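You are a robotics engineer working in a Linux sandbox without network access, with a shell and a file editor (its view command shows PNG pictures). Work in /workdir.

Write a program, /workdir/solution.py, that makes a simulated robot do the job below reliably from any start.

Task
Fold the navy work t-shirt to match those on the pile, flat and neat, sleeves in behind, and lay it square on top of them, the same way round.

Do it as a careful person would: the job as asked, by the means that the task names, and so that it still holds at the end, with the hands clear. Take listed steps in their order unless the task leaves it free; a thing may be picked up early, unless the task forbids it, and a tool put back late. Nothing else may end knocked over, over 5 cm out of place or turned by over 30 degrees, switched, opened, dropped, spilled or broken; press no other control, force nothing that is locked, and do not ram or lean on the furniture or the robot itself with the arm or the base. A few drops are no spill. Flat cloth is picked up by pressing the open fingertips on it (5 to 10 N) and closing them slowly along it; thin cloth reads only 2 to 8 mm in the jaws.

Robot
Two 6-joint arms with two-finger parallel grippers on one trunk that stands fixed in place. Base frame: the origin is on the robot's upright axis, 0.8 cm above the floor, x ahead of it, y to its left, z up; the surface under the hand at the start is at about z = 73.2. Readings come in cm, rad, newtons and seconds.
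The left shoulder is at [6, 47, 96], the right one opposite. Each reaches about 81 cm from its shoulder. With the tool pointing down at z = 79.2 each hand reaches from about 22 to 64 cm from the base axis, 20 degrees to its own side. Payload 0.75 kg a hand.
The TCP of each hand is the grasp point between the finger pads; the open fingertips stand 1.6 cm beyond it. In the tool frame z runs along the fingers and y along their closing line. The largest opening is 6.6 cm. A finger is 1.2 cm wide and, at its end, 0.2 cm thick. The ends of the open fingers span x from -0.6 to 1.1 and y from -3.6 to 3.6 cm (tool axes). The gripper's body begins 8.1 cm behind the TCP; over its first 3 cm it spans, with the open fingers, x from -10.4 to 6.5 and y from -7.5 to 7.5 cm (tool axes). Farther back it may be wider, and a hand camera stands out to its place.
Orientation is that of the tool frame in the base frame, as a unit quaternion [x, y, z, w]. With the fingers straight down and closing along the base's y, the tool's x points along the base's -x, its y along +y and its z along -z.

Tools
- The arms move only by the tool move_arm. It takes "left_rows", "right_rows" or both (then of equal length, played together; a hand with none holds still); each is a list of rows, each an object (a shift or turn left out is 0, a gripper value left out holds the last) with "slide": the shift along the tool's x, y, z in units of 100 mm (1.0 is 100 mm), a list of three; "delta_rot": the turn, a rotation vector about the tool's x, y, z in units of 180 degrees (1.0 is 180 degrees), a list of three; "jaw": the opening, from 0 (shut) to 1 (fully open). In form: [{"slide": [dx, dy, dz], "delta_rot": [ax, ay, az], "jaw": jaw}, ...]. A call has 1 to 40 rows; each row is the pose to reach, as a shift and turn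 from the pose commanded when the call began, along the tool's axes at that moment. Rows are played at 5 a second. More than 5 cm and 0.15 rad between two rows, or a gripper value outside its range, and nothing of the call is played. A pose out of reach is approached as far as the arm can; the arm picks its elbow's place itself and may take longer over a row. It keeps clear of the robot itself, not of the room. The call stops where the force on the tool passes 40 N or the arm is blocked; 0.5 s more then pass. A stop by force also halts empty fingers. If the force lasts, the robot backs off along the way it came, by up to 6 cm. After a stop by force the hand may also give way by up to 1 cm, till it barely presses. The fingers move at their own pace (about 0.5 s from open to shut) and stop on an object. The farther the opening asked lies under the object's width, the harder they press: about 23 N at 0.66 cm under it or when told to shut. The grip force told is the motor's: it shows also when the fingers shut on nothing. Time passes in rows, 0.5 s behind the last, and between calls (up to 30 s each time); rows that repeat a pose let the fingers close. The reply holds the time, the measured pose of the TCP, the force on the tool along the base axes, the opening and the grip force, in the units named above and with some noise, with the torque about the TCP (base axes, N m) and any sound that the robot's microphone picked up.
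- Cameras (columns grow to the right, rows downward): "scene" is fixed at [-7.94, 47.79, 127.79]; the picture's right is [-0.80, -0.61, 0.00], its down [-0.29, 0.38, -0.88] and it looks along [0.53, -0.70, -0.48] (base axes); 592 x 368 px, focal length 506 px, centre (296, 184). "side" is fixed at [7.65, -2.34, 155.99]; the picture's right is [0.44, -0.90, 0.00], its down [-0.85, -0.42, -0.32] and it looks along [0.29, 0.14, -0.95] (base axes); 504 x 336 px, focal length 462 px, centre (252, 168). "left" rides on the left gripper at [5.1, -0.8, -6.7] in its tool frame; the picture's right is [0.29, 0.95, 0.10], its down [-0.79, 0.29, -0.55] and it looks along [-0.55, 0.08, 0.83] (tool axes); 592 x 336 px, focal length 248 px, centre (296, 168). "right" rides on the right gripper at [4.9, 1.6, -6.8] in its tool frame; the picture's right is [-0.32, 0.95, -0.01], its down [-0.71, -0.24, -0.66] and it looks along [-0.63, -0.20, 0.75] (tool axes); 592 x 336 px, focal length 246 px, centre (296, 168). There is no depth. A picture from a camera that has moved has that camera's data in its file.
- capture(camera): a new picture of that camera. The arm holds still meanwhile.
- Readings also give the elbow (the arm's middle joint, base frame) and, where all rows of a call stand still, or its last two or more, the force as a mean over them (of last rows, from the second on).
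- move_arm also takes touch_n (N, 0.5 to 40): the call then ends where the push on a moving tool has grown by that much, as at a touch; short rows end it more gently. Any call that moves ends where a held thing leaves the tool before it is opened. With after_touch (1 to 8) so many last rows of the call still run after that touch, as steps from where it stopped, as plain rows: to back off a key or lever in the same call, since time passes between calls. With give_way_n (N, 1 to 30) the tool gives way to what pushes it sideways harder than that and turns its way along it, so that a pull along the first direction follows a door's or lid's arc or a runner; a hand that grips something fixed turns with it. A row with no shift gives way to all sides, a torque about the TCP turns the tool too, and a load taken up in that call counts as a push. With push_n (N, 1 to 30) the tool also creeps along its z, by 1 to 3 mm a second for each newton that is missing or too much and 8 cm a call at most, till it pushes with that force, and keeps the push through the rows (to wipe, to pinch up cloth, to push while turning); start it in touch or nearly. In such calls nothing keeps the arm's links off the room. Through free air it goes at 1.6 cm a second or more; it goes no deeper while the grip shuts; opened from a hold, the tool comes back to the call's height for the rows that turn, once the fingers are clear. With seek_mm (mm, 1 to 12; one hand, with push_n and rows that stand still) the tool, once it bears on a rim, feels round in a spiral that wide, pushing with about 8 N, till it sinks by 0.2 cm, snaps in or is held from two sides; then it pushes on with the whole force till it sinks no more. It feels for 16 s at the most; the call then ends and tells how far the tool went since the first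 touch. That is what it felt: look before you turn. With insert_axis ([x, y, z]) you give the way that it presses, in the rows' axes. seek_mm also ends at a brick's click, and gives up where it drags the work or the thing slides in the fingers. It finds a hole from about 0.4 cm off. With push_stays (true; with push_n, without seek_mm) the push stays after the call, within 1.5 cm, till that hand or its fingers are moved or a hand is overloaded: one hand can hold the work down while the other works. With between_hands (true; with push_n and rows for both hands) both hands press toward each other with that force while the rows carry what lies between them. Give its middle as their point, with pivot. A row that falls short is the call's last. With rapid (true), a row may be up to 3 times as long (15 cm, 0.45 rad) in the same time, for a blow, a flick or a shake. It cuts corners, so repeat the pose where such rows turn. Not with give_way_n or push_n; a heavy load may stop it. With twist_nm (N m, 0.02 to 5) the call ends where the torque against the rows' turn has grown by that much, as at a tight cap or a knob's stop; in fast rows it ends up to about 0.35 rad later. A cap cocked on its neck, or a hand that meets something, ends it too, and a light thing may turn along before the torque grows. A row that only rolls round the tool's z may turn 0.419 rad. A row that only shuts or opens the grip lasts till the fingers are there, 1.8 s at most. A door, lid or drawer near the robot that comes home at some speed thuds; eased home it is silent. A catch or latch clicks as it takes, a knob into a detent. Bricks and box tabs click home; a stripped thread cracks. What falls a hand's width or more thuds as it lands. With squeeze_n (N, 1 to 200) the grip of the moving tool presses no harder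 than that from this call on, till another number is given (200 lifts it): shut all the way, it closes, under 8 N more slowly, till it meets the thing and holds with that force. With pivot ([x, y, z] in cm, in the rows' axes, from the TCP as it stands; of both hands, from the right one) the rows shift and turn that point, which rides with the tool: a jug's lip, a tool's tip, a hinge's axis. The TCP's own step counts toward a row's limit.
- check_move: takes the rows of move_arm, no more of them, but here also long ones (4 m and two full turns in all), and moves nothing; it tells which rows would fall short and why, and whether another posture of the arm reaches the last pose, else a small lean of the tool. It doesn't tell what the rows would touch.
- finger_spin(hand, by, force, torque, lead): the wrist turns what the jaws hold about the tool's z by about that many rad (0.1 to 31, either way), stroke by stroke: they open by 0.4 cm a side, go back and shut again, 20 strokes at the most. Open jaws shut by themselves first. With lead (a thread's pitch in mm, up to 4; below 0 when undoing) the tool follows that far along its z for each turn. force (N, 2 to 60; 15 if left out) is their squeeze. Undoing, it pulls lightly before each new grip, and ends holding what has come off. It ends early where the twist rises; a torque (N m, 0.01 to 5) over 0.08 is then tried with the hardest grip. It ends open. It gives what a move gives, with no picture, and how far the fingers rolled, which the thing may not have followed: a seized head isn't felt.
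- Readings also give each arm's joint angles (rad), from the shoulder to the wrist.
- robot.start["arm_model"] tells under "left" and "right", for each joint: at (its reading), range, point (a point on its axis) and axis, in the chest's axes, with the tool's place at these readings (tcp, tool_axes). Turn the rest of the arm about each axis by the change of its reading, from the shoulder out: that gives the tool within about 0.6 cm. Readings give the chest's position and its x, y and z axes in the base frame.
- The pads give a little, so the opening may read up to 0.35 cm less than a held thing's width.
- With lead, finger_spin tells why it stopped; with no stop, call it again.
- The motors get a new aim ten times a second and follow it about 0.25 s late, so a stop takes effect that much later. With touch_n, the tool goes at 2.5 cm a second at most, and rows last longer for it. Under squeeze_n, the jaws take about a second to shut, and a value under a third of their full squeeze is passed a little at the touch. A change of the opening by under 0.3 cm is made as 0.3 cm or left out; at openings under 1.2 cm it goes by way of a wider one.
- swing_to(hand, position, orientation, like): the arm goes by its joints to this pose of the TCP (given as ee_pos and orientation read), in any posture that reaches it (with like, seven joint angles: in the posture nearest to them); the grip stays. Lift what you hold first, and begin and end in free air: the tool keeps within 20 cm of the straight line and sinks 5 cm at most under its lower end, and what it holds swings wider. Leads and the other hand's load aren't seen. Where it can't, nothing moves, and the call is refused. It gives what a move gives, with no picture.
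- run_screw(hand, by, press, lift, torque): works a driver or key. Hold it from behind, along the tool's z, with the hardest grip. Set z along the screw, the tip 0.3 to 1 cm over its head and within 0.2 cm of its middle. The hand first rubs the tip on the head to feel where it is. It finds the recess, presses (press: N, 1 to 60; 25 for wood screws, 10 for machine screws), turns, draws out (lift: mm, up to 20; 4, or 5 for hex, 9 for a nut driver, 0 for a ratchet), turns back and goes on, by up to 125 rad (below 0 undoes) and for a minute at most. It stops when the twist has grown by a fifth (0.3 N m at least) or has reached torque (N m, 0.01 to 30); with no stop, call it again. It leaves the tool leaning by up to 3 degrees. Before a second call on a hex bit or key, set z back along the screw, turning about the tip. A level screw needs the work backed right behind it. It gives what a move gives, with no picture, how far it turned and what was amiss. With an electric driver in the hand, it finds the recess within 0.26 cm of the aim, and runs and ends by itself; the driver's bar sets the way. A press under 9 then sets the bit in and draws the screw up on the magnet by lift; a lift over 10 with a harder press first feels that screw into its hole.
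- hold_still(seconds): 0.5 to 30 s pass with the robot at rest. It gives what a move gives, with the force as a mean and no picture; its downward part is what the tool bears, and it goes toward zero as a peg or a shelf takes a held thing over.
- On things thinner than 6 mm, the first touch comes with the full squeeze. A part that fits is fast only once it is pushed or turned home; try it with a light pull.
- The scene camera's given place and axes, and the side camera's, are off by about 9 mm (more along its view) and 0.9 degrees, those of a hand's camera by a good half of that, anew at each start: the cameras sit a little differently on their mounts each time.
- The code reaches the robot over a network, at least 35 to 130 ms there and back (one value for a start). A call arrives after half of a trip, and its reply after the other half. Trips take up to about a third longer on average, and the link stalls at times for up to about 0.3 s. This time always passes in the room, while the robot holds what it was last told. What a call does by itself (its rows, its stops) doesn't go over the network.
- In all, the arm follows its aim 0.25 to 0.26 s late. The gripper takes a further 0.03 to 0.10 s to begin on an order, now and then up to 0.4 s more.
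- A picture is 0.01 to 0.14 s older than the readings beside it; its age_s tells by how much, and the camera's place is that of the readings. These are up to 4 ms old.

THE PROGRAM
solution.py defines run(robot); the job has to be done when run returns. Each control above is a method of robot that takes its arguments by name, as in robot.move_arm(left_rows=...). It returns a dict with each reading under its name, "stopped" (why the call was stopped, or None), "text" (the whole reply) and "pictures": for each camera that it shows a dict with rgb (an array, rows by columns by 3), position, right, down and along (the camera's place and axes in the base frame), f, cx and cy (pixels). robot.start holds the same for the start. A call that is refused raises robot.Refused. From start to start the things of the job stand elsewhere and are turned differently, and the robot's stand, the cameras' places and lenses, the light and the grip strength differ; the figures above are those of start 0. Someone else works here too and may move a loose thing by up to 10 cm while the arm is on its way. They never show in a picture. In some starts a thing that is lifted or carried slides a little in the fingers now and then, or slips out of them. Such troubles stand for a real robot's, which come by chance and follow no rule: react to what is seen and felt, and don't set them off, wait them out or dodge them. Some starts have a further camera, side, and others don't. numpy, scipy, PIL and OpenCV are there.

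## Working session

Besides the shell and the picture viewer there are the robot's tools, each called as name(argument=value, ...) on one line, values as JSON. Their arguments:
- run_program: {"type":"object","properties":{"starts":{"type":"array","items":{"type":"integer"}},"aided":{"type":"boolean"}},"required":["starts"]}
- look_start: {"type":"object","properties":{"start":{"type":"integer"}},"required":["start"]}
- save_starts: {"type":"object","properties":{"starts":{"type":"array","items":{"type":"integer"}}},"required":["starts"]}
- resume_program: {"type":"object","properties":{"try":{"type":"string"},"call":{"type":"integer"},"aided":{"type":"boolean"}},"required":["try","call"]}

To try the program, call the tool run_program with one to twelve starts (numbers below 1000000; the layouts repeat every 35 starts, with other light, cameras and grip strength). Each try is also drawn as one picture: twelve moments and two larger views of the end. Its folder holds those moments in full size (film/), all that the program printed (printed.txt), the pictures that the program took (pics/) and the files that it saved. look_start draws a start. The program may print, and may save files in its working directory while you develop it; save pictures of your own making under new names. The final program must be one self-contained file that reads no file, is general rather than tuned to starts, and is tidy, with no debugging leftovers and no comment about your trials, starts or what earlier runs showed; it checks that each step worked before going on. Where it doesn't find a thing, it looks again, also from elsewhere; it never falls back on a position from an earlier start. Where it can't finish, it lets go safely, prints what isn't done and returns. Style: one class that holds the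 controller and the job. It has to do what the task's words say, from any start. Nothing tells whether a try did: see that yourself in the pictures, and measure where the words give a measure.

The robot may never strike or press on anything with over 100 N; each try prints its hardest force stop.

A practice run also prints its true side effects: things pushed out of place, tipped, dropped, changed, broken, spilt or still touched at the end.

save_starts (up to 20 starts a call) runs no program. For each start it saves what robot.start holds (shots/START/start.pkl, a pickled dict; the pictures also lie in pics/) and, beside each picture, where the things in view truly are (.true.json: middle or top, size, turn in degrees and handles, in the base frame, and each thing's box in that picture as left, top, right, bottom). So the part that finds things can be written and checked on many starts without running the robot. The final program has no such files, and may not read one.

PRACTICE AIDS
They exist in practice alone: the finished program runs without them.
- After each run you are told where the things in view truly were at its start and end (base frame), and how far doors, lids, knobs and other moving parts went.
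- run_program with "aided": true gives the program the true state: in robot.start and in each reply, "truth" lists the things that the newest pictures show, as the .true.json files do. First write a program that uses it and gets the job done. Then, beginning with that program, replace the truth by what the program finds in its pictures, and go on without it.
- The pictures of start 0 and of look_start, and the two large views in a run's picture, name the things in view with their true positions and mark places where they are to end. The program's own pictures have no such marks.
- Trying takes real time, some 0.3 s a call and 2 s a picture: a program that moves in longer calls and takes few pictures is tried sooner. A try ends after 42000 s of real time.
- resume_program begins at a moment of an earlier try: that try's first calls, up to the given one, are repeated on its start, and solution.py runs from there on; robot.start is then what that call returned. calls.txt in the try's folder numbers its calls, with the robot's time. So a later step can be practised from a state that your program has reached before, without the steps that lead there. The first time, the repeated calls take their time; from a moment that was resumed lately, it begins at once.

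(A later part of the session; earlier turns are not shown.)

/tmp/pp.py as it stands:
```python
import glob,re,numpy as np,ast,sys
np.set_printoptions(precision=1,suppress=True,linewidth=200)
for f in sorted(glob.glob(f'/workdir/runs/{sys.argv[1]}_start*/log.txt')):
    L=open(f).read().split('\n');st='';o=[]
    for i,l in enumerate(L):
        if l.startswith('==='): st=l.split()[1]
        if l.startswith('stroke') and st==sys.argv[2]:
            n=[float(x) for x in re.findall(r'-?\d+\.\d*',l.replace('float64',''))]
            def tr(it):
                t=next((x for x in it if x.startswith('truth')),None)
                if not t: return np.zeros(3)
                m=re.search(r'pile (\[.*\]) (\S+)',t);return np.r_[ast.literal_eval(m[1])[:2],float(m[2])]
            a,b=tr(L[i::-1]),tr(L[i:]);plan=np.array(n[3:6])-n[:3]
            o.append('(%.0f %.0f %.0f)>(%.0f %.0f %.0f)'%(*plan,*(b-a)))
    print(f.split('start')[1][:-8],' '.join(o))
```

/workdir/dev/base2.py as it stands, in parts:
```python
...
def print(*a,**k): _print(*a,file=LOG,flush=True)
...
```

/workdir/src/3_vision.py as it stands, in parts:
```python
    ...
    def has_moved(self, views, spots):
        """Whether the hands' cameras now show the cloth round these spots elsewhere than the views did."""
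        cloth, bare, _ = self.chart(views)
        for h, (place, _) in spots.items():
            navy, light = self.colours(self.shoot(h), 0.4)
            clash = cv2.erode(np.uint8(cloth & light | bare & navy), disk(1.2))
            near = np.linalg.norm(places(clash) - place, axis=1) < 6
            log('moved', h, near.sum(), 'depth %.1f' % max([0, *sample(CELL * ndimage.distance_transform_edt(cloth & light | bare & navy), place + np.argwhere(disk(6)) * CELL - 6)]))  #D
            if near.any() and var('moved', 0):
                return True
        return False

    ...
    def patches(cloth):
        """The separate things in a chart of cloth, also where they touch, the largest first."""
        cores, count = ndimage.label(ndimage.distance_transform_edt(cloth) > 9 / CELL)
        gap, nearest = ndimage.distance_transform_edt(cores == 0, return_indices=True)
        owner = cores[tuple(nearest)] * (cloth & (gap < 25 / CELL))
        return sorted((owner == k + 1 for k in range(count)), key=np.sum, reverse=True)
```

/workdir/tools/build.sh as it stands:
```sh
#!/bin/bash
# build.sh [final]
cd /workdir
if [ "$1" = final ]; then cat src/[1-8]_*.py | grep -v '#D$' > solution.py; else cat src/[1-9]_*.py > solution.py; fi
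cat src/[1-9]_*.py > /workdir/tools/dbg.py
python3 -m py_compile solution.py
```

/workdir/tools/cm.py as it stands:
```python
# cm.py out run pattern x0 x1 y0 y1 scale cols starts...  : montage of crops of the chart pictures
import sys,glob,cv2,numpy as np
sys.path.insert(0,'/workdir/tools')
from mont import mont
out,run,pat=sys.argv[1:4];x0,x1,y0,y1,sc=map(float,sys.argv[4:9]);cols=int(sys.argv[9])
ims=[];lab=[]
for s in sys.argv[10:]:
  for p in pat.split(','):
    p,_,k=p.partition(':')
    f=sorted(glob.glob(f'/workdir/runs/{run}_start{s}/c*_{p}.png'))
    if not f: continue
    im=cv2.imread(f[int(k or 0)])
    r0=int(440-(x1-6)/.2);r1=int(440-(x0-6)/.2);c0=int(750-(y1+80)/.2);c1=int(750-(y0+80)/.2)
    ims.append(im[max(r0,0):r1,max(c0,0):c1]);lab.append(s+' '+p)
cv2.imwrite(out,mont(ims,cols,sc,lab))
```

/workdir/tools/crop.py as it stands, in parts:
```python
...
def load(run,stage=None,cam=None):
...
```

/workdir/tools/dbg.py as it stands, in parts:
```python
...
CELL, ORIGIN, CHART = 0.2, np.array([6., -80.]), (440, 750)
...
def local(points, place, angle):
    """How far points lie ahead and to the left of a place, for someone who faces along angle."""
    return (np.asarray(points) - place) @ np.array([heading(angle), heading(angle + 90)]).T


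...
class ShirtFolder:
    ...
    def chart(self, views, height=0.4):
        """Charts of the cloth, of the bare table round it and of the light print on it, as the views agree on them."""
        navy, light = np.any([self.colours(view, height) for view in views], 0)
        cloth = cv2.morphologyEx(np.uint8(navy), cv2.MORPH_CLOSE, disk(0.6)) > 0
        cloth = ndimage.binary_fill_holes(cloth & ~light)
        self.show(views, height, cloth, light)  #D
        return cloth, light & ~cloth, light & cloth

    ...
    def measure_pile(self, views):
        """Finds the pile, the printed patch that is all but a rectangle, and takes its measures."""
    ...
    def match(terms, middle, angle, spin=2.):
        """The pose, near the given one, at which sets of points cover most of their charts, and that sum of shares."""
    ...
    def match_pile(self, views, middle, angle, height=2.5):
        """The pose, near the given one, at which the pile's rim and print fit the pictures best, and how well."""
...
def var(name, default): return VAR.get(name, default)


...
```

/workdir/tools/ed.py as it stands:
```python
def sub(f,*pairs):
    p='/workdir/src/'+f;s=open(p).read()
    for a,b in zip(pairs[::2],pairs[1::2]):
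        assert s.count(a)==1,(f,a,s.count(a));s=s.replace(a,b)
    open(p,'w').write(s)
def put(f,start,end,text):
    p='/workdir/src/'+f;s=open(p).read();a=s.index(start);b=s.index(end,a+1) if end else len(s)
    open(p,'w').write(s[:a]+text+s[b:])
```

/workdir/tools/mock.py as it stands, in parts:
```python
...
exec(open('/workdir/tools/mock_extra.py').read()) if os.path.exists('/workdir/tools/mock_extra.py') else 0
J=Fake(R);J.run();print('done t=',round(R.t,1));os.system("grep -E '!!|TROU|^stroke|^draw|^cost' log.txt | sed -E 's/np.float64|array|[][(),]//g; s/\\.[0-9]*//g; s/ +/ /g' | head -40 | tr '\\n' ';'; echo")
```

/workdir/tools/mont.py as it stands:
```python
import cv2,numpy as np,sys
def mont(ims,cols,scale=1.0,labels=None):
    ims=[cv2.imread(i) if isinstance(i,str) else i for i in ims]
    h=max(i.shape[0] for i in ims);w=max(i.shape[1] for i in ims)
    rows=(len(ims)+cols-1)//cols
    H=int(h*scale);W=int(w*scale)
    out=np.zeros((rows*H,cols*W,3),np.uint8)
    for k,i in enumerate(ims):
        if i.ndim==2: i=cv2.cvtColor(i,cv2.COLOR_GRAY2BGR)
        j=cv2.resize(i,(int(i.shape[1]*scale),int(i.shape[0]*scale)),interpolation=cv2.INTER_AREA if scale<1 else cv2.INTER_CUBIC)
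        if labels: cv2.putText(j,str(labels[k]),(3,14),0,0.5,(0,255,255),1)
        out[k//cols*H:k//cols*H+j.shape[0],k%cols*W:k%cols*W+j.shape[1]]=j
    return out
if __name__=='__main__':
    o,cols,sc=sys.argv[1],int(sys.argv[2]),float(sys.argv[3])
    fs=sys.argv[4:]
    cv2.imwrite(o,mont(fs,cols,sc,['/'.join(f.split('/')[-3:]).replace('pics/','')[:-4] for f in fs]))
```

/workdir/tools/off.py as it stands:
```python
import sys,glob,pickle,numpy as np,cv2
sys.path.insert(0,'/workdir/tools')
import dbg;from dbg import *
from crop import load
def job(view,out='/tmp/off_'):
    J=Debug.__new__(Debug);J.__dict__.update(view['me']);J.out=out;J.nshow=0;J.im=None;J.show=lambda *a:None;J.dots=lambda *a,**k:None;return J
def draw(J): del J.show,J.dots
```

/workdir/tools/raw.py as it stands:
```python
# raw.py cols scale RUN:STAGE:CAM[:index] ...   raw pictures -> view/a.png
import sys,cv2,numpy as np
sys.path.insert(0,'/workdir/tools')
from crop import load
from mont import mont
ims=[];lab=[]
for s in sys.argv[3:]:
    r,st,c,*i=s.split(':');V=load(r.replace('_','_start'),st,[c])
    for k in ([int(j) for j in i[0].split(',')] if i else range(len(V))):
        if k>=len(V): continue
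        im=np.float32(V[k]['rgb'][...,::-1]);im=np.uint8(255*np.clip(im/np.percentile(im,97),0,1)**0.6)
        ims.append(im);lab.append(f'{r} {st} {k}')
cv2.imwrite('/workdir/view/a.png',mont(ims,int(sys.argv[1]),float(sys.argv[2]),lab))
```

run_program(starts=[121,122,127,130,138,106,118,132,133,111,112,107], aided=true)

```text
start 121: the program ran to its end; ended at 255 s after 161 calls; force stops 0; side effects: none; picture: runs/028_start121/film.png
truly, at the start (base frame, cm): navy work t-shirt middle [41.8, 6.7, 76.1], its own corners (two of the hem, then the upper outer ends) [[31.0, -9.8, 74.5], [24.8, 19.2, 74.8], [45.4, 30.7, 74.8], [46.9, -11.7, 76.8]], the middle of its top edge [54.3, 12.2, 75.2], 32% lying open; folded work t-shirt middle [40.6, -34.7, 77.3], turned -85.0 degrees; folded work t-shirt middle [41.1, -34.8, 75.3], turned -87.0 degrees
truly, at the end (base frame, cm): navy work t-shirt middle [39.1, -37.6, 79.4], its own corners (two of the hem, then the upper outer ends) [[50.9, -34.2, 78.7], [55.8, -43.6, 78.4], [46.3, -35.4, 79.3], [46.3, -41.6, 78.4]], the middle of its top edge [56.8, -36.0, 78.4], 29% lying open; folded work t-shirt middle [41.5, -36.6, 77.3], turned -85.0 degrees; folded work t-shirt middle [42.1, -36.8, 75.3], turned -87.0 degrees

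start 122: the program ran to its end; ended at 30 s after 39 calls; force stops 0; side effects: none; picture: runs/028_start122/film.png
truly, at the start (base frame, cm): navy work t-shirt middle [47.4, 21.2, 76.0], its own corners (two of the hem, then the upper outer ends) [[34.6, 6.3, 74.5], [32.1, 35.9, 74.7], [54.0, 44.6, 74.8], [50.1, 2.3, 76.7]], the middle of its top edge [60.5, 25.1, 75.1], 32% lying open; folded work t-shirt middle [53.8, -30.8, 77.2], turned -87.0 degrees; folded work t-shirt middle [54.5, -32.0, 75.2], turned -90.0 degrees
truly, at the end (base frame, cm): navy work t-shirt middle [47.4, 21.2, 76.0], its own corners (two of the hem, then the upper outer ends) [[34.6, 6.3, 74.5], [32.1, 35.9, 74.7], [54.0, 44.6, 74.8], [50.1, 2.3, 76.7]], the middle of its top edge [60.5, 25.1, 75.1], 32% lying open; folded work t-shirt middle [53.8, -30.8, 77.2], turned -87.0 degrees; folded work t-shirt middle [54.5, -32.0, 75.2], turned -90.0 degrees
The shirt is not neatly folded on the pile: the pile is not in sight.

start 127: the program ran to its end; ended at 214 s after 153 calls; force stops 0; side effects: none; picture: runs/028_start127/film.png
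truly, at the start (base frame, cm): navy work t-shirt middle [41.8, 15.9, 76.4], its own corners (two of the hem, then the upper outer ends) [[32.9, -1.6, 74.8], [23.5, 26.5, 75.1], [42.7, 40.2, 75.1], [48.9, -1.8, 77.1]], the middle of its top edge [53.7, 22.8, 75.5], 32% lying open; folded work t-shirt middle [47.2, -30.8, 77.6], turned -94.0 degrees; folded work t-shirt middle [47.6, -32.0, 75.5], turned -96.0 degrees
truly, at the end (base frame, cm): navy work t-shirt middle [44.0, -30.2, 79.8], its own corners (two of the hem, then the upper outer ends) [[52.4, -33.6, 78.8], [56.6, -41.5, 79.4], [51.5, -27.4, 79.9], [50.4, -35.7, 78.6]], the middle of its top edge [62.5, -30.7, 78.7], 28% lying open; folded work t-shirt middle [48.2, -30.4, 77.6], turned -93.0 degrees; folded work t-shirt middle [48.6, -31.4, 75.5], turned -94.0 degrees
The shirt is not neatly folded on the pile: it does not lie square on the pile.

start 130: the program ran to its end; ended at 217 s after 141 calls; force stops 0; side effects: none; picture: runs/028_start130/film.png
truly, at the start (base frame, cm): navy work t-shirt middle [41.9, 9.7, 75.8], its own corners (two of the hem, then the upper outer ends) [[30.7, -6.5, 74.2], [25.1, 22.6, 74.5], [46.0, 33.6, 74.5], [46.5, -8.8, 76.5]], the middle of its top edge [54.6, 14.9, 74.9], 31% lying open; folded work t-shirt middle [48.1, -34.4, 77.0], turned -81.0 degrees; folded work t-shirt middle [48.5, -34.9, 75.0], turned -83.0 degrees
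truly, at the end (base frame, cm): navy work t-shirt middle [45.6, -33.9, 79.2], its own corners (two of the hem, then the upper outer ends) [[57.9, -25.9, 78.2], [61.9, -41.1, 78.8], [51.7, -30.7, 78.6], [53.7, -33.9, 78.1]], the middle of its top edge [62.6, -30.5, 78.3], 29% lying open; folded work t-shirt middle [47.1, -33.2, 77.0], turned -80.0 degrees; folded work t-shirt middle [47.3, -34.1, 75.0], turned -83.0 degrees

start 138: the program ran to its end; ended at 30 s after 39 calls; force stops 0; side effects: none; picture: runs/028_start138/film.png
truly, at the start (base frame, cm): navy work t-shirt middle [38.8, 17.9, 75.9], its own corners (two of the hem, then the upper outer ends) [[24.2, 4.7, 74.3], [25.4, 34.3, 74.6], [48.3, 40.2, 74.6], [39.0, -1.2, 76.6]], the middle of its top edge [52.3, 20.0, 75.0], 32% lying open; folded work t-shirt middle [48.7, -32.6, 77.1], turned -79.0 degrees; folded work t-shirt middle [49.2, -32.4, 75.1], turned -82.0 degrees
truly, at the end (base frame, cm): navy work t-shirt middle [38.8, 17.9, 75.9], its own corners (two of the hem, then the upper outer ends) [[24.2, 4.7, 74.3], [25.4, 34.3, 74.6], [48.3, 40.2, 74.6], [39.0, -1.2, 76.6]], the middle of its top edge [52.3, 20.0, 75.0], 32% lying open; folded work t-shirt middle [48.7, -32.6, 77.1], turned -79.0 degrees; folded work t-shirt middle [49.2, -32.4, 75.1], turned -82.0 degrees
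The shirt is not neatly folded on the pile: the pile is not in sight.

start 106: the program ran to its end; ended at 241 s after 160 calls; force stops 0; side effects: none; picture: runs/028_start106/film.png
truly, at the start (base frame, cm): navy work t-shirt middle [46.6, 5.2, 76.6], its own corners (two of the hem, then the upper outer ends) [[31.0, -6.8, 75.0], [34.7, 22.6, 75.3], [57.9, 26.7, 75.3], [45.4, -13.8, 77.3]], the middle of its top edge [60.3, 6.3, 75.7], 32% lying open
truly, at the end (base frame, cm): navy work t-shirt middle [58.7, -38.8, 79.9], its own corners (two of the hem, then the upper outer ends) [[65.9, -36.1, 80.7], [71.9, -40.8, 79.0], [66.0, -36.8, 80.0], [65.1, -41.3, 78.9]], the middle of its top edge [78.0, -37.0, 79.1], 30% lying open; folded work t-shirt middle [61.9, -41.6, 77.8], turned -74.0 degrees; folded work t-shirt middle [63.3, -38.6, 75.8], turned -86.0 degrees
The shirt is not neatly folded on the pile: it does not lie square on the pile.

start 118: the program ran to its end; ended at 32 s after 39 calls; force stops 0; side effects: none; picture: runs/028_start118/film.png
truly, at the start (base frame, cm): navy work t-shirt middle [49.2, 9.0, 74.8], its own corners (two of the hem, then the upper outer ends) [[35.7, -5.3, 73.3], [34.6, 24.4, 73.5], [56.9, 32.0, 73.5], [51.0, -10.0, 75.5]], the middle of its top edge [62.5, 12.3, 73.9], 32% lying open; folded work t-shirt middle [58.7, -34.9, 76.0], turned -95.0 degrees
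truly, at the end (base frame, cm): navy work t-shirt middle [49.2, 9.0, 74.8], its own corners (two of the hem, then the upper outer ends) [[35.7, -5.3, 73.3], [34.6, 24.4, 73.5], [56.9, 32.0, 73.5], [51.0, -10.0, 75.5]], the middle of its top edge [62.5, 12.3, 73.9], 32% lying open; folded work t-shirt middle [58.7, -34.9, 76.0], turned -95.0 degrees; folded work t-shirt middle [59.0, -35.7, 74.0], turned -98.0 degrees
The shirt is not neatly folded on the pile: the pile is not in sight.

start 132: the program ran to its end; ended at 233 s after 148 calls; force stops 0; side effects: none; picture: runs/028_start132/film.png
truly, at the start (base frame, cm): navy work t-shirt middle [48.2, 3.9, 75.0], its own corners (two of the hem, then the upper outer ends) [[34.8, -10.5, 73.5], [33.6, 19.2, 73.7], [55.8, 26.9, 73.7], [50.1, -15.1, 75.7]], the middle of its top edge [61.5, 7.2, 74.1], 32% lying open
truly, at the end (base frame, cm): navy work t-shirt middle [56.5, -40.9, 78.4], its own corners (two of the hem, then the upper outer ends) [[68.5, -38.4, 77.4], [70.6, -53.2, 77.7], [63.7, -40.3, 78.6], [64.6, -44.0, 77.3]], the middle of its top edge [74.4, -44.0, 77.4], 30% lying open; folded work t-shirt middle [58.8, -40.6, 76.2], turned -101.0 degrees; folded work t-shirt middle [58.8, -42.2, 74.2], turned -100.0 degrees

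start 133: the program ran to its end; ended at 252 s after 151 calls; force stops 0; side effects: none; picture: runs/028_start133/film.png
truly, at the start (base frame, cm): navy work t-shirt middle [46.7, -12.2, 76.0], its own corners (two of the hem, then the upper outer ends) [[33.5, -26.8, 74.4], [31.8, 2.8, 74.7], [53.9, 11.0, 74.7], [48.9, -31.2, 76.7]], the middle of its top edge [59.9, -8.7, 75.1], 31% lying open
truly, at the end (base frame, cm): navy work t-shirt middle [52.4, -54.7, 79.3], its own corners (two of the hem, then the upper outer ends) [[64.0, -45.2, 78.3], [68.5, -54.5, 78.3], [56.5, -51.5, 78.6], [59.9, -55.7, 78.3]], the middle of its top edge [68.9, -48.6, 78.3], 29% lying open; folded work t-shirt middle [53.4, -53.5, 77.2], turned -72.0 degrees; folded work t-shirt middle [54.3, -53.8, 75.2], turned -74.0 degrees

start 111: the program ran to its end; ended at 232 s after 148 calls; force stops 0; side effects: none; picture: runs/028_start111/film.png
truly, at the start (base frame, cm): navy work t-shirt middle [44.9, 1.3, 76.1], its own corners (two of the hem, then the upper outer ends) [[29.5, -11.0, 74.5], [32.6, 18.5, 74.8], [55.7, 23.0, 74.8], [44.0, -17.8, 76.8]], the middle of its top edge [58.5, 2.6, 75.2], 32% lying open; folded work t-shirt middle [49.2, -40.7, 77.3], turned -77.0 degrees; folded work t-shirt middle [49.7, -41.0, 75.3], turned -80.0 degrees
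truly, at the end (base frame, cm): navy work t-shirt middle [46.9, -40.5, 79.4], its own corners (two of the hem, then the upper outer ends) [[57.4, -31.6, 78.4], [62.8, -43.1, 78.5], [53.3, -38.2, 78.6], [53.2, -40.9, 78.4]], the middle of its top edge [64.2, -36.2, 78.5], 30% lying open; folded work t-shirt middle [48.5, -39.5, 77.3], turned -78.0 degrees; folded work t-shirt middle [48.9, -39.8, 75.3], turned -79.0 degrees

start 112: the program ran to its end; ended at 240 s after 152 calls; force stops 0; side effects: none; picture: runs/028_start112/film.png
truly, at the start (base frame, cm): navy work t-shirt middle [35.0, -2.2, 75.5], its own corners (two of the hem, then the upper outer ends) [[19.8, -14.7, 74.0], [22.4, 14.9, 74.2], [45.5, 19.7, 74.2], [34.4, -21.2, 76.2]], the middle of its top edge [48.6, -0.6, 74.6], 32% lying open; folded work t-shirt middle [44.0, -50.1, 76.7], turned -86.0 degrees; folded work t-shirt middle [44.5, -50.1, 74.7], turned -89.0 degrees
truly, at the end (base frame, cm): navy work t-shirt middle [39.7, -49.5, 79.2], its own corners (two of the hem, then the upper outer ends) [[46.6, -50.8, 78.9], [53.6, -53.1, 78.1], [48.4, -47.9, 78.4], [48.1, -52.8, 77.8]], the middle of its top edge [58.4, -47.4, 77.9], 29% lying open; folded work t-shirt middle [42.4, -48.6, 76.7], turned -84.0 degrees; folded work t-shirt middle [42.6, -48.9, 74.7], turned -86.0 degrees
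The shirt is not neatly folded on the pile: it does not lie square on the pile.

start 107: the program ran to its end; ended at 79 s after 65 calls; force stops 0; side effects: none; picture: runs/028_start107/film.png
truly, at the start (base frame, cm): navy work t-shirt middle [32.5, 6.1, 76.7], its own corners (two of the hem, then the upper outer ends) [[17.5, -6.7, 75.1], [19.6, 22.9, 75.4], [42.6, 28.2, 75.4], [32.2, -13.0, 77.4]], the middle of its top edge [46.0, 7.9, 75.8], 32% lying open; folded work t-shirt middle [44.6, -46.4, 77.9], turned -89.0 degrees; folded work t-shirt middle [45.2, -47.4, 75.9], turned -91.0 degrees
truly, at the end (base frame, cm): navy work t-shirt middle [36.7, 30.4, 78.0], its own corners (two of the hem, then the upper outer ends) [[27.4, 32.7, 82.7], [44.5, 30.2, 80.4], [23.4, 29.0, 80.7], [42.6, 17.9, 75.6]], the middle of its top edge [25.4, 38.5, 75.1], 15% lying open; folded work t-shirt middle [44.6, -46.4, 77.9], turned -88.0 degrees; folded work t-shirt middle [45.1, -47.4, 75.9], turned -91.0 degrees
The shirt is not neatly folded on the pile: a move ended early (stopped in row 23 (right hand): the held thing left the tool; the commanded pose is now the measured one).
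```

```bash
cd /workdir; grep -v '^truth' runs/028_start107/log.txt | awk '/=== spread/,0' | cut -c1-250 | sed -E 's/np.float64|array//g' | head -30; python3 /tmp/pp.py 028 fetch; python3 tools/edges.py 028; grep -h '^moved' runs/028_start*/log.txt | awk '{printf "%s/%s ", $3,$5}'; grep -h -E '^waist|^inspect' runs/028_start*/log.txt | sed -E 's/np.float64//g; s/([0-9]\.[0-9])[0-9]+/\1/g' | paste - - | cut -c1-170
```

```text
=== spread t=39.9 real=46 #42
[ 48 t=42.5 #43] | l [27. 24.7 31.2] e=[ 0. -0. -0.8] ln=15 F=[ 2 -2 2] w=6.61 | r [ 27. -12.4 31.3] e=[ 0. -0.1 -0.7] ln=10 F=[-2 -4 -2] w=6.61
corners {'left': ([20.5 , 21.94]), 'right': ([18.33, -6.8 ])}
[ 51 t=45.6 #46] | l [24.2 21.4 10.4] e=[ 0.1 0.2 -0.2] ln=0 F=[1 0 1] w=4.0 | r [23.9 -6.9 10.1] e=[-0.1 -0.1 -0.3] ln=0 F=[0 0 1] w=4.0
moved left 0 depth 0.3
moved right 0 depth 0.0
[ 56 t=47.4 #49] | l [20.7 21.9 1.9] e=[-0.3 0.4 -0.4] ln=23 F=[-2 3 0] w=4.0 | r [20. -7.1 1.8] e=[-0.4 -0.6 -0.5] ln=27 F=[-3 -3 2] w=4.0
[ 78 t=48.8 #50] | l [20.9 21.6 0.2] e=[-0.4 0.4 -0.3] ln=23 F=[-2 1 2] w=4.0 | r [20.1 -6.4 0.5] e=[-0.4 -0.3 0.1] ln=27 F=[-2 -6 12] w=3.94
[ 92 t=49.6 #51] | l [20.9 21.6 0.1] e=[-0.4 0.4 -0.2] ln=23 F=[-3 2 4] w=4.0
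[ 105 t=50.5 #52] | l [20.9 21.6 0.1] e=[-0.4 0.4 -0. ] ln=23 F=[-1 4 8] w=3.98
[ 230 t=56.7 #53] | l [20.9 21.7 2.2] e=[-0.4 0.5 -0.9] ln=23 F=[ 0 0 -2] w=0.23 | r [20.1 -6.6 1.9] e=[-0.4 -0.5 -1.5] ln=27 F=[ 3 2 -2] w=0.4
PINCH spread 0 {'left': (0.23, 28.2), 'right': (0.4, 8.5)}
[ 328 t=61.9 #54] stopped in row 23 (right hand): the held thing left the tool; the commanded pose is now the measured one | l [30. 29.7 66.1] e=[ 3.1 -0.5 -5.9] ln=70 F=[ 0 2 -4] w=0.22 | r [ 26. -13.8 66.1] e=[ 2.9 0.3 -5.9] ln=76 F=[2 0 0] w=0.09
TROUBLE a move ended early (stopped in row 23 (right hand): the held thing left the tool; the commanded pose is now the measured one)
[ 355 t=63.3 #58] | l [30.3 29.5 65.9] e=[ 0.3 -0.1 -0.3] ln=56 F=[ 2 -1 4] w=0.22 | r [ 26. -13.8 66.1] e=[ 0. -0. 0.] ln=62 F=[ 0 -1 -2] w=0.09
[ 448 t=67.6 #59] | l [45. 29.4 2.9] e=[ 0. -0.3 -0.1] ln=0 F=[-2 1 2] w=0.22
[ 629 t=74.0 #60] | l [44.7 29.6 9.8] e=[-0.3 -0.1 -1.2] ln=0 F=[ 0 0 -3] w=3.01
[ 644 t=77.0 #61] | l [32.2 30.1 29.4] e=[ 0.2 0.1 -0.6] ln=0 F=[ 0 1 -2] w=6.61 | r [ 32.1 -29.6 29.9] e=[ 0.1 0.4 -0.1] ln=0 F=[2 2 1] w=6.59
=== return t=77.0 real=644 #61
[ 644 t=77.9 #62] | l [32.2 30.1 29.4] e=[ 0.2 0.1 -0.6] ln=0 F=[ 0 0 -2] w=6.61 | r [ 32.1 -29.6 29.8] e=[ 0.1 0.4 -0.2] ln=0 F=[2 2 2] w=6.59
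[ 645 t=78.7 #63] | l [32.2 30.1 29.4] e=[ 0.2 0.1 -0.6] ln=0 F=[ 1 0 -2] w=6.61 | r [ 32.1 -29.6 29.8] e=[ 0.1 0.4 -0.2] ln=0 F=[2 2 2] w=6.59
106 (-2 11 -30)>(-0 11 -30) (-3 1 -11)>(-6 2 -11) (2 -2 -4)>(2 -3 -3) (5 6 -19)>(5 8 -15)
107 
111 (-2 12 -33)>(-0 12 -33) (-4 1 -12)>(-7 3 -10) (2 -2 -5)>(3 -3 -5) (5 7 -21)>(5 9 -14)
112 (0 14 -20)>(2 15 -21) (2 13 -38)>(5 12 -31)
118 
121 (0 17 -57)>(2 16 -51)
122 
127 (1 10 -52)>(2 9 -51)
130 (-1 12 -61)>(1 13 -53)
132 (4 9 -30)>(4 9 -29) (-4 4 -19)>(-7 5 -15) (3 -2 -3)>(3 -4 -1)
133 (-6 17 -37)>(-4 17 -37) (4 8 -19)>(4 8 -18) (2 -2 -7)>(2 -2 -7) (-6 6 -12)>(-7 8 -12)
138 
      left(col mid fold)  right(col mid fold) bottom(l r) tips(l r) print x y a | believed pile - true
 106  14.6  16.9   nan -13.9 -13.8   nan -17.7   nan  19.3  16.9   0.3   3.7  -9.4   1.5   2.4 -10.6 
 111  13.3  13.3  13.1 -16.1 -15.9   nan -18.7 -18.0  15.5  16.4  -0.9  -1.0  -0.8  -0.8  -1.1   0.5 
 112  13.8  14.2  13.1 -14.7 -14.4 -14.1 -20.8 -18.9  17.7  17.6   1.0   1.3  -2.9  -0.0  -0.2  -1.2 zlag:0
 121  13.9  14.4  14.2 -15.9 -15.9   nan -19.7 -19.3  16.8  16.8  -1.2  -0.1  -4.6  -0.4  -0.7  -3.6 zlag:0
 127  15.1  14.9  14.7 -14.0 -14.1   nan -22.0 -19.5  16.7  16.9  -2.1   0.4   3.9  -0.2   0.3   0.5 zlag:0
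 130  15.3  15.4  14.9 -14.6 -15.2 -14.9 -18.4 -17.9  16.7  17.7  -0.4   0.6   0.4  -0.2   0.8   0.7 
 132  15.7  14.6  13.2 -15.0 -15.5   nan -19.7 -17.9  16.6  17.6  -1.0  -0.9   2.3  -0.0  -0.2   1.6 
 133  14.6  14.3  13.0 -15.0 -15.2 -15.3 -19.0 -18.5  16.4  16.6  -1.6  -0.0  -2.8  -0.7  -0.3   0.6 zlag:0
mean  14.6  14.5  13.2 -14.8 -15.2 -14.9 -19.4 -18.5  16.7  16.9  -0.9   0.2  -1.8  -0.2  -0.2   0.5
 std   0.8   1.0   0.8   0.8   0.8   0.5   1.3   0.6   1.0   0.5   0.9   1.4   3.9   0.7   1.0   3.8
0/0.3 0/0.2 0/0.4 0/0.2 0/0.2 0/0.2 0/0.3 0/0.0 0/0.2 0/0.3 0/0.4 0/0.3 0/0.2 0/0.4 0/0.2 0/0.2 0/0.2 0/0.2 0/0.2 0/0.2 0/0.2 0/0.3 0/0.2 0/0.2 0/0.3 0/0.2 0/0.2 0/0.3 0/0.2 0/0.0 0/0.2 0/0.2 0/0.2 0/0.2 0/0.4 0/0.2 0/0.2 0/0.3 0/0.2 0/0.2 0/0.6 0/0.2 0/0.3 0/0.2 0/0.2 0/0.2 0/0.6 0/0.2 0/0.2 0/0.4 waist {'left': (-0.7), 'right': (-1.1)} 709 [42.1] tucked 0.8	inspect beyond 3.6 fit 0.8 angle -0.4 [-1.0  1.6]
waist {'left': (1.2), 'right': (-0.2)} 554 [42.2] tucked 0.6	inspect beyond 1.9 fit 0.7 angle -1.2 [-0.1  0.5]
waist {'left': (1.6), 'right': (-0.0)} 1775 [40.4] tucked 2.4	inspect beyond 3.8 fit 0.8 angle 0.6 [1.0 1.6]
waist {'left': (1.5), 'right': (1.2)} 1002 [42.7] tucked 0.2	inspect beyond 3.4 fit 0.7 angle -3.5 [-0.8  0.7]
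waist {'left': (1.7), 'right': (1.9)} 995 [43.3] tucked 0.0	inspect beyond 5.5 fit 0.8 angle 0.7 [-1.7  0.5]
waist {'left': (1.4), 'right': (1.4)} 1105 [42.9] tucked 0.0	inspect beyond 2.2 fit 0.8 angle -1.0 [-0.2  0.2]
waist {'left': (-0.6), 'right': (-0.5)} 495 [42.3] tucked 0.6	inspect beyond 2.5 fit 0.7 angle 3.0 [-1.0 -0.2]
waist {'left': (-1.6), 'right': (-0.1)} 669 [42.0] tucked 0.9	inspect beyond 1.4 fit 0.8 angle -2.4 [-0.8  0.4]
```

```bash
cd /workdir && python3 tools/pk.py 4 $(for s in 106 111 112 121 127 130 132 133; do echo 028_$s:check:right:0; done)
```

```text
(no output)
```

View /workdir/view/a.png

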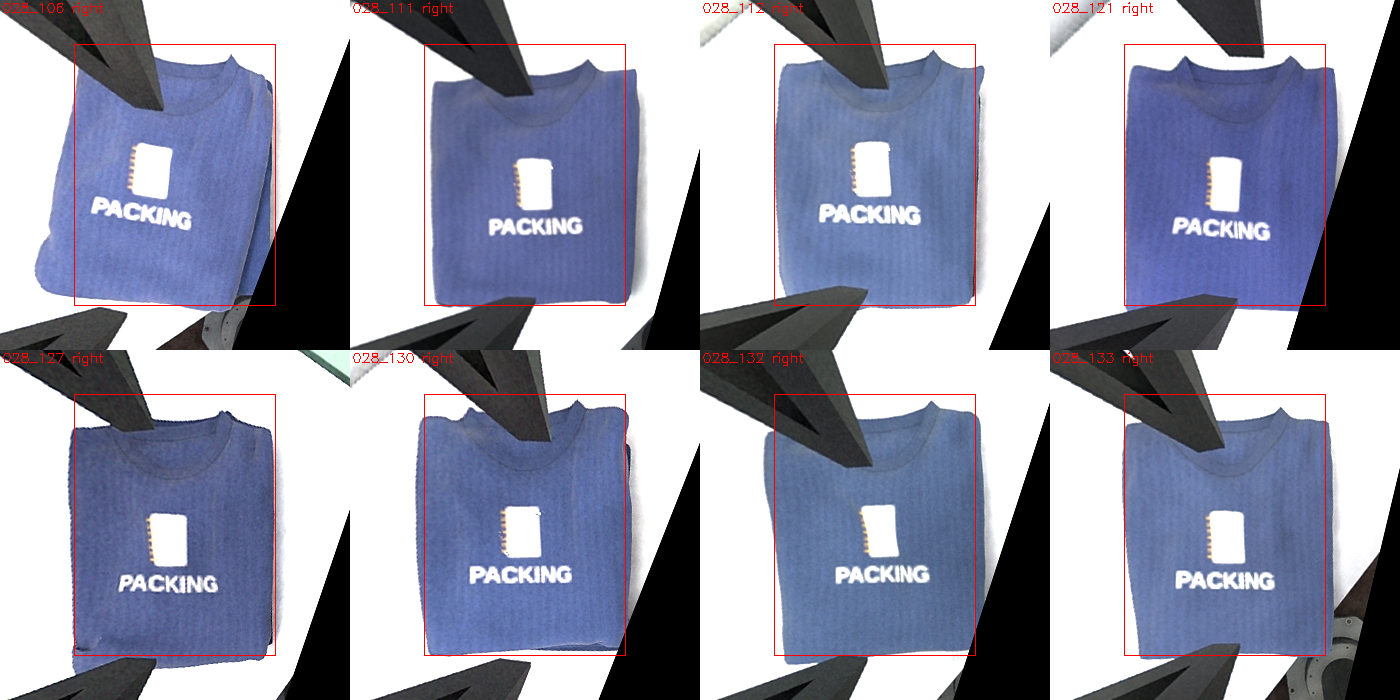

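```bash
cd /workdir && for s in 106 107 111 112 121 127 130 132 133; do echo $s $(grep -h -E '^PINCH|^span' runs/028_start$s/log.txt | sed -E "s/PINCH|'left':|'right':|[{},]//g; s/([0-9]\.[0-9][0-9])[0-9]+/\1/g"); done; awk '/=== fetch/,/=== return/' runs/028_start106/log.txt | grep -E '^truth|^stroke|^draw|===' | sed -E 's/truth .*pile/truth pile/; s/np.float64|array//g; s/([0-9]\.[0-9])[0-9]+/\1/g' | cut -c1-120; python3 tools/cm.py view/a.png 028 sides:0,sides:2 20 80 -35 42 0.55 6 106 111 112 121 127 130 132 133
```

```text
106 spread 0 (0.2 32.7) (0.2 33.4) half 0 (0.35 33.3) (0.35 28.6) span 27.20 26.11 spare 0.82 axis 16.53 sides 0 (0.62 26.4) (0.47 33.2)
107 spread 0 (0.23 28.2) (0.4 8.5)
111 spread 0 (0.24 33.0) (0.3 5.2) half 0 (0.52 5.4) (0.32 33.2) span 26.81 25.57 spare 0 axis 22.60 sides 0 (0.62 17.1) (0.64 19.5)
112 spread 0 (0.2 20.7) (0.2 20.9) half 0 (0.47 4.3) (0.39 21.1) span 27.2 26.10 spare 0.14 axis 21.65 sides 0 (0.62 17.6) (0.51 21.0)
121 spread 0 (0.17 32.7) (0.17 32.9) half 0 (0.32 32.6) (0.53 4.0) span 27.19 26.16 spare 0 axis 20.01 sides 0 (0.63 18.9) (0.63 26.1)
127 spread 0 (0.2 31.8) (0.2 31.7) half 0 (0.33 32.1) (0.33 31.9) span 27.20 26.67 spare 0.23 axis 13.94 sides 0 (0.42 31.9) (0.46 31.8) sides 1 (0.64 14.6) (0.44 30.3) sides 2 (0.68 4.6)
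130 spread 0 (0.25 32.9) (0.14 33.2) half 0 (0.32 23.9) (0.43 8.2) span 26.43 25.03 spare 0 axis 28.35 sides 0 (0.68 22.8) (0.61 21.6)
132 spread 0 (0.18 33.3) (0.22 32.3) half 0 (0.32 25.7) (0.36 32.4) span 27.01 25.97 spare 0 axis 15.65 sides 0 (0.58 22.5) (0.65 27.5)
133 spread 0 (0.15 32.5) (0.15 33.2) half 0 (0.34 33.3) (0.38 11.1) span 26.42 25.30 spare 0 axis 23.34 sides 0 (0.65 16.9) (0.61 22.1)
=== fetch t=94.1 real=731 #77
truth pile [60.5, -38.4, 77.8] 8.0 low 60.9 -38.6 75.8 5.0
draw (([ 59.7, -38.8]), (6.5)) [ 48.   -39.5]
truth pile [48.0, -39.3, 77.8] 8.0 low 48.5 -39.4 75.8 5.0
stroke (([ 47.5 , -39.8]), (5.9)) (([ 45.7, -28.9]), (-24.5)) [ 44.8 -53.9  95.9  36.2 -39.7  65.4]
truth pile [47.7, -27.9, 77.8] -22.0 low 47.5 -28.2 75.8 -23.0
stroke (([ 46.9 , -28.2]), (-22.3)) (([ 43.4, -27.1]), (-33.7)) [ 61.0 -41.2 157.6  54.7 -42.6 146.2]
truth pile [41.5, -25.5, 77.8] -33.0 low 41.9 -26.4 75.8 -32.0
stroke (([ 40.7, -25.6]), (-35.4)) (([ 42.3, -27.8]), (-39.3)) [ 31.4  -7.7 -35.4  34.3  -9.2 -39.3]
truth pile [43.6, -28.1, 77.8] -36.0 low 43.4 -28.2 75.8 -33.0
stroke (([ 43.1, -28.1]), (-36.4)) (([ 48., -22.]), -55.0) [ 30.6 -35.9  53.5  33.6 -25.4  35.  ]
truth pile [48.2, -20.1, 77.8] -51.0 low 47.5 -20.2 75.8 -50.0
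=== sides t=158.7 real=1849 #110
truth pile [48.2, -20.1, 77.8] -51.0 low 47.5 -20.2 75.8 -50.0
truth pile [48.2, -20.1, 77.8] -51.0 low 47.5 -20.2 75.8 -50.0
=== check t=195.5 real=2311 #130
truth pile [45.2, -21.0, 77.8] -39.0 low 47.5 -20.2 75.8 -50.0
=== return t=202.0 real=2318 #141
```

View /workdir/view/a.png

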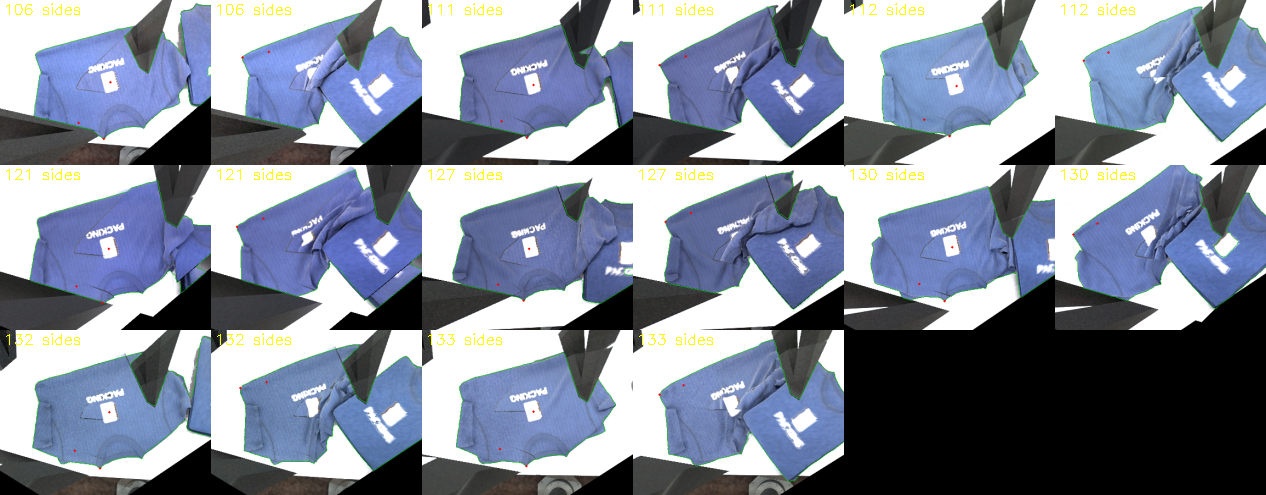

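```bash
cd /workdir && for s in 111 121; do awk '/=== spread/,/=== sides/' runs/028_start$s/log.txt | grep -E '^\[|PINCH' | sed -E 's/\[ *[0-9]+ t=/[/; s/e=\[[^]]*\] //g; s/ln=[0-9]+ //g' | cut -c1-130 | grep -B2 -A3 PINCH; done; awk '/PINCH sides/,/=== check/' runs/028_start106/log.txt | cut -c1-170 | grep -v truth;  python3 tools/raw.py 4 0.55 028_106:sides:scene 028_106:sides:side:2,3
```

```text
[44.7 #50] | l [32.7 16.9 0.1] F=[-2 2 11] w=3.98 | r [ 29.8 -10.6 0.1] F=[ 0 -1 12] w=3.96
[50.9 #51] | l [32.4 17.4 1.7] F=[ 2 -2 -2] w=0.24 | r [ 29.3 -11.2 1.3] F=[ 1 2 -2] w=0.3
PINCH spread 0 {'left': (0.24, 33.0), 'right': (0.3, 5.2)}
[55.9 #52] | l [27.3 30. 71.7] F=[ 0 -2 3] w=0.22 | r [ 23.7 -13.5 70.8] F=[ 1 0 -4] w=0.16
[64.1 #53] | l [73. 25.3 1. ] F=[ 1 -1 1] w=0.22 | r [ 68.9 -17.7 0.4] F=[-8 -4 2] w=0.16
[65.9 #54] | l [73.4 26.5 6.7] F=[ 5 -1 -2] w=2.92 | r [ 69.7 -18.7 6.8] F=[ 9 4 -1] w=2.96
--
[76.2 #66] | l [43.2 25.8 0.2] F=[-1 0 8] w=4.58 | r [ 37.9 -15.3 0.1] F=[-4 -4 11] w=4.64
[82.4 #67] | l [42.7 26.2 1.7] F=[ 1 -2 -2] w=0.52 | r [ 37.6 -15.8 1.3] F=[ 0 0 -1] w=0.32
PINCH half 0 {'left': (0.52, 5.4), 'right': (0.32, 33.2)}
[86.0 #68] | l [21.9 17.4 41.1] F=[-2 2 -4] w=0.5 | r [ 33. -25.6 40.6] F=[ 0 0 -3] w=0.32
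[90.7 #70] | l [60. 25.8 0.7] F=[-7 3 2] w=0.52 | r [ 70.6 -15.4 0.4] F=[1 1 1] w=0.32
[92.5 #71] | l [60.5 26.4 6.9] F=[ 0 0 -2] w=2.92 | r [ 70.5 -15.5 5.6] F=[ 0 0 -1] w=2.92
[54.4 #60] | l [25.9 18.4 0.7] F=[-3 4 18] w=3.95 | r [31.1 -9.7 0. ] F=[-6 -9 12] w=3.92
[56.2 #61] | l [25.5 18.8 2.2] F=[ 1 -1 -2] w=0.17 | r [30.6 -9.8 1.3] F=[ 0 -1 -3] w=0.17
PINCH spread 0 {'left': (0.17, 32.7), 'right': (0.17, 32.9)}
[61.3 #62] | l [27.2 29.9 71.7] F=[ 1 0 -1] w=0.17 | r [ 23.9 -13.1 70.5] F=[ 1 -1 -3] w=0.17
[69.5 #63] | l [73.2 25.9 1.4] F=[-2 1 4] w=0.17 | r [ 68.9 -18.2 0.7] F=[-6 -3 2] w=0.17
[72.2 #64] | l [73.6 26.6 6.8] F=[ 9 -3 -2] w=2.97 | r [ 69.7 -19. 6.6] F=[ 7 3 -1] w=2.97
--
[82.9 #76] | l [43.1 26.6 0.7] F=[-6 2 19] w=4.65 | r [ 39. -16.2 0.2] F=[-2 -1 8] w=4.65
[89.1 #77] | l [42.7 26.9 1.8] F=[ 3 -3 -2] w=0.32 | r [ 38.6 -16.6 1.5] F=[ 3 3 -3] w=0.53
PINCH half 0 {'left': (0.32, 32.6), 'right': (0.53, 4.0)}
[92.7 #78] | l [21.5 18.3 41.1] F=[ 0 2 -4] w=0.32 | r [ 33.1 -26.5 40.6] F=[ 0 1 -2] w=0.53
[97.5 #80] | l [60. 26.6 1. ] F=[-9 2 7] w=0.32 | r [ 71. -15.9 0.9] F=[1 2 3] w=0.53
[100.6 #81] | l [60.4 27.4 7.2] F=[ 5 -2 -1] w=3.01 | r [ 70.5 -16.5 5.8] F=[ 0 0 -1] w=2.94
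PINCH sides 0 {'left': (0.62, 26.4), 'right': (0.47, 33.2)}
[ 2111 t=181.0 #122] | l [ 29.4 -15.5 55.9] e=[ 1.6 -0.4 -2.7] ln=86 F=[ 1 3 -7] w=0.59 | r [ 46.6 -35.1 57.7] e=[-0. 2.1 -1. ] ln=46 F=[-1 7 4] w=0.47
[ 2254 t=188.2 #125] | l [ 31.6 -12.9 8.3] e=[ 0.3 0.2 -0.9] ln=20 F=[ 2 -2 1] w=0.59 | r [ 48.3 -33.5 7.7] e=[-0.8 0.5 -1.5] ln=0 F=[ 3 2 -2] w=0.43
[ 2275 t=189.2 #126] | l [ 28.7 -15.2 6. ] e=[ 0.7 0.7 -1.4] ln=22 F=[-1 7 0] w=0.59 | r [ 46. -36.2 6.6] e=[-0.8 0.8 -1.3] ln=0 F=[ 2 4 -2] w=0.43
[ 2306 t=191.2 #129] | l [ 26.8 -16. 12.4] e=[ 0.3 0.4 -3. ] ln=26 F=[ 4 -11 1] w=2.96 | r [ 45.2 -38.5 14.3] e=[-0.9 0. -1.6] ln=0 F=[ 0 0 -3] w=2.92
[ 2311 t=195.5 #130] | l [30.1 29.6 29.5] e=[ 0.1 -0.4 -0.5] ln=0 F=[ 2 -3 2] w=2.96 | r [ 45.8 -38.4 24.5] e=[-0.3 0.1 -1.5] ln=0 F=[-1 -1 -2] w=2.92
=== check t=195.5 real=2311 #130
```

View /workdir/view/a.png

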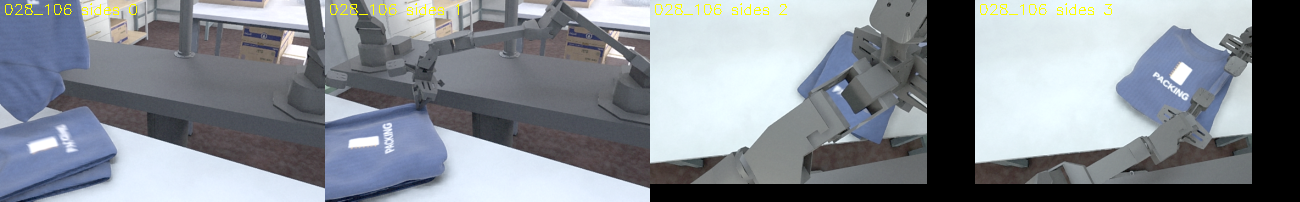

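```bash
cd /workdir && grep -B5 -m1 'left the tool' runs/023_start5/log.txt | sed -E 's/\[ *[0-9]+ t=/[/; s/e=\[[^]]*\] //g' | cut -c1-220; cat > /tmp/mp.py <<'E'
import sys;sys.path.insert(0,'/workdir/tools')
from off import *
from mont import mont
ims=[]
for s in (122,138,118,127):
    V=load(f'028_start{s}','survey',['left','right']);J=job(V[-1]);V=V[:14]
    if s==127: J=job(load('028_start127','spread',['left'])[0])
    J.out='/tmp/off_';draw(J);print(s,J.measure_pile(V[1:2]+V[-6:]));cloth,_,marks=J.chart(V[1:2]+V[-6:],2.5)
    im=np.zeros((*cloth.shape,3),np.uint8);im[cloth]=(200,0,0);im[marks]=255;im[_]=(90,90,90);ims.append(im.transpose(1,0,2)[::-1,::-1][60:380,330:680].copy())
cv2.imwrite('/workdir/view/a.png',mont(ims,4,0.8,['122','138','118','127']))
E
python3 /tmp/mp.py
```

```text
truth centrcorners=[[58.3,36.2,73.6],[36.1,30.1,73.8],[39.3,-7.2,74.3],[57.0,-1.9,74.6]] top_z=80.2 own_corners=[[32.1,0.7,73.6],[36.1,30.1,73.8],[59.4,33.8,73.8],[46.3,-6.5,75.8]] lies_open=0.31 neck=[61.5,13.4,74.2] pi
[40.4 #42] | l [36.9 29.5 2.2] ln=0 F=[0 0 0] w=3.99 | r [32.9 0.9 1.6] ln=0 F=[1 1 0] w=3.99
[41.6 #43] | l [36.7 29.3 0.2] ln=0 F=[1 2 5] w=3.99 | r [32.9 0.9 0.1] ln=0 F=[ 0 -1 6] w=3.99
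[47.8 #44] | l [36.1 29.5 2.3] ln=0 F=[ 2 -1 -3] w=0.23 | r [32.4 0.2 0.9] ln=0 F=[ 4 6 -2] w=0.27
PINCH spread 0 {'left': 0.23, 'right': 0.27}
[53.5 #45] stopped in row 22 (right hand): the held thing left the tool; the commanded pose is now the measured one | l [21.2 19.9 70.7] ln=66 F=[ 0 2 -6] w=0.23 | r [ 27.7 -23.3 70.7] ln=66 F=[3 1 5] w=0.04
122 False
138 False
118 False
pile (array([ 47.25, -31.25]), np.float64(-3.6044158935546875)) [36.43 27.95] [-0.37  0.53] 160
127 True
```

View /workdir/view/a.png

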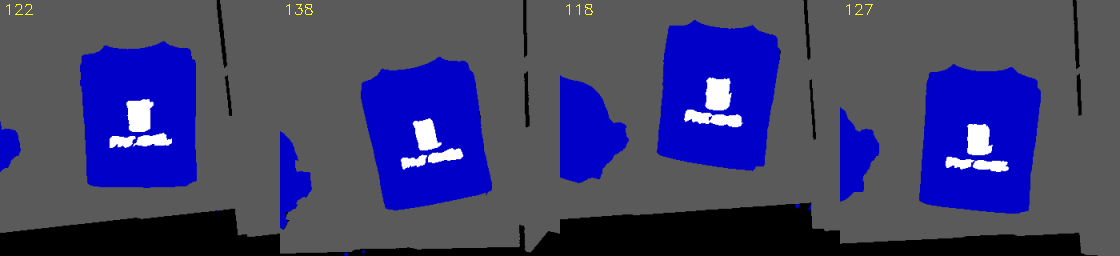

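```bash
cd /workdir && python3 - <<'E'
import sys;sys.path.insert(0,'/workdir/tools')
from ed import *
sub('3_vision.py',"        gap, nearest = ndimage.distance_transform_edt(cores == 0, return_indices=True)\n        owner = cores[tuple(nearest)] * (cloth & (gap < 25 / CELL))\n",
"        nearest = ndimage.distance_transform_edt(cores == 0, return_distances=False, return_indices=True)\n        owner = cores[tuple(nearest)] * ndimage.binary_propagation(cores, mask=cloth)\n",
"near.any() and var('moved', 0)","near.any()")
E
tools/build.sh; cat > /tmp/py.py <<'E'
import sys;sys.path.insert(0,'/workdir/tools')
from off import *
import io,contextlib
R=[]
for d in sorted(glob.glob('/workdir/runs/02[678]_start*')):
    n=d.split('/')[-1];F=load(n,'fetch',['right'])
    if not F or n in('027_start6','027_start7','027_start26'): continue
    S=[v for v in load(n,'sides',['right','side']) if v['n']>F[-1]['n']][:2]
    J=job(S[0]);p=F[-1]['things']['fold'];c=np.array(p['centre'][:2]);yaw=p['yaw']+90;o=[]
    for V in ([F[-1]],[S[0]],[F[-1],S[0]],[v for v in S if v['cam']=='side']):
        m,a,f=J.match_pile(V,*J.pile) if V else (c,0,0)
        o+=[*local(m,c,yaw),a-yaw] if f>0.5 else [np.nan]*3
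    m,a,f=J.match([(J.chart([F[-1]],3.3)[2],J.print)],*J.pile,0.7);o+=[*local(m,c,yaw),a-yaw]
    R.append(o)
R=np.array(R);np.set_printoptions(precision=1);print(np.isfinite(R).sum(0));print(np.nanmean(R,0));print(np.nanstd(R,0));print(np.nanmax(abs(R),0))
a=(R[:,:3]+R[:,3:6])/2;print(np.nanmean(a,0),np.nanstd(a,0))
E
python3 /tmp/py.py
```

```text
[29 29 29 29 29 29 29 29 29  4  4  4 29 29 29]
[-0.4 -0.1  0.2 -0.5  0.2 -0.9 -0.4  0.   0.  -0.7 -0.9 -1.1 -0.7  0.2 -0.6]
[0.4 0.5 1.3 0.4 0.5 1.5 0.4 0.5 1.4 0.7 0.3 1.4 0.4 0.6 2.1]
[1.4 1.2 2.8 1.2 1.2 3.6 1.2 1.  3.4 1.5 1.4 3.2 1.5 1.2 5.2]
[-0.5  0.1 -0.4] [0.4 0.5 1.2]
```

```bash
cd /workdir && python3 tools/cm.py view/a.png 028 half:0 10 80 -34 48 0.8 4 106 111 112 121 127 130 132 133; python3 - <<'E'
import pickle,numpy as np
print([(S,min(c[0] for c in pickle.load(open(f'/tmp/new{S}.pkl','rb'))['sh']['own_corners'][:2])) for S in range(35) if min(c[0] for c in pickle.load(open(f'/tmp/new{S}.pkl','rb'))['sh']['own_corners'][:2])<22.5])
E
```

```text
[(0, 22.0), (2, 17.5), (3, 19.6), (7, 19.8), (9, 22.4), (11, 20.9), (14, 19.4), (21, 20.9), (24, 19.7), (26, 21.4)]
```

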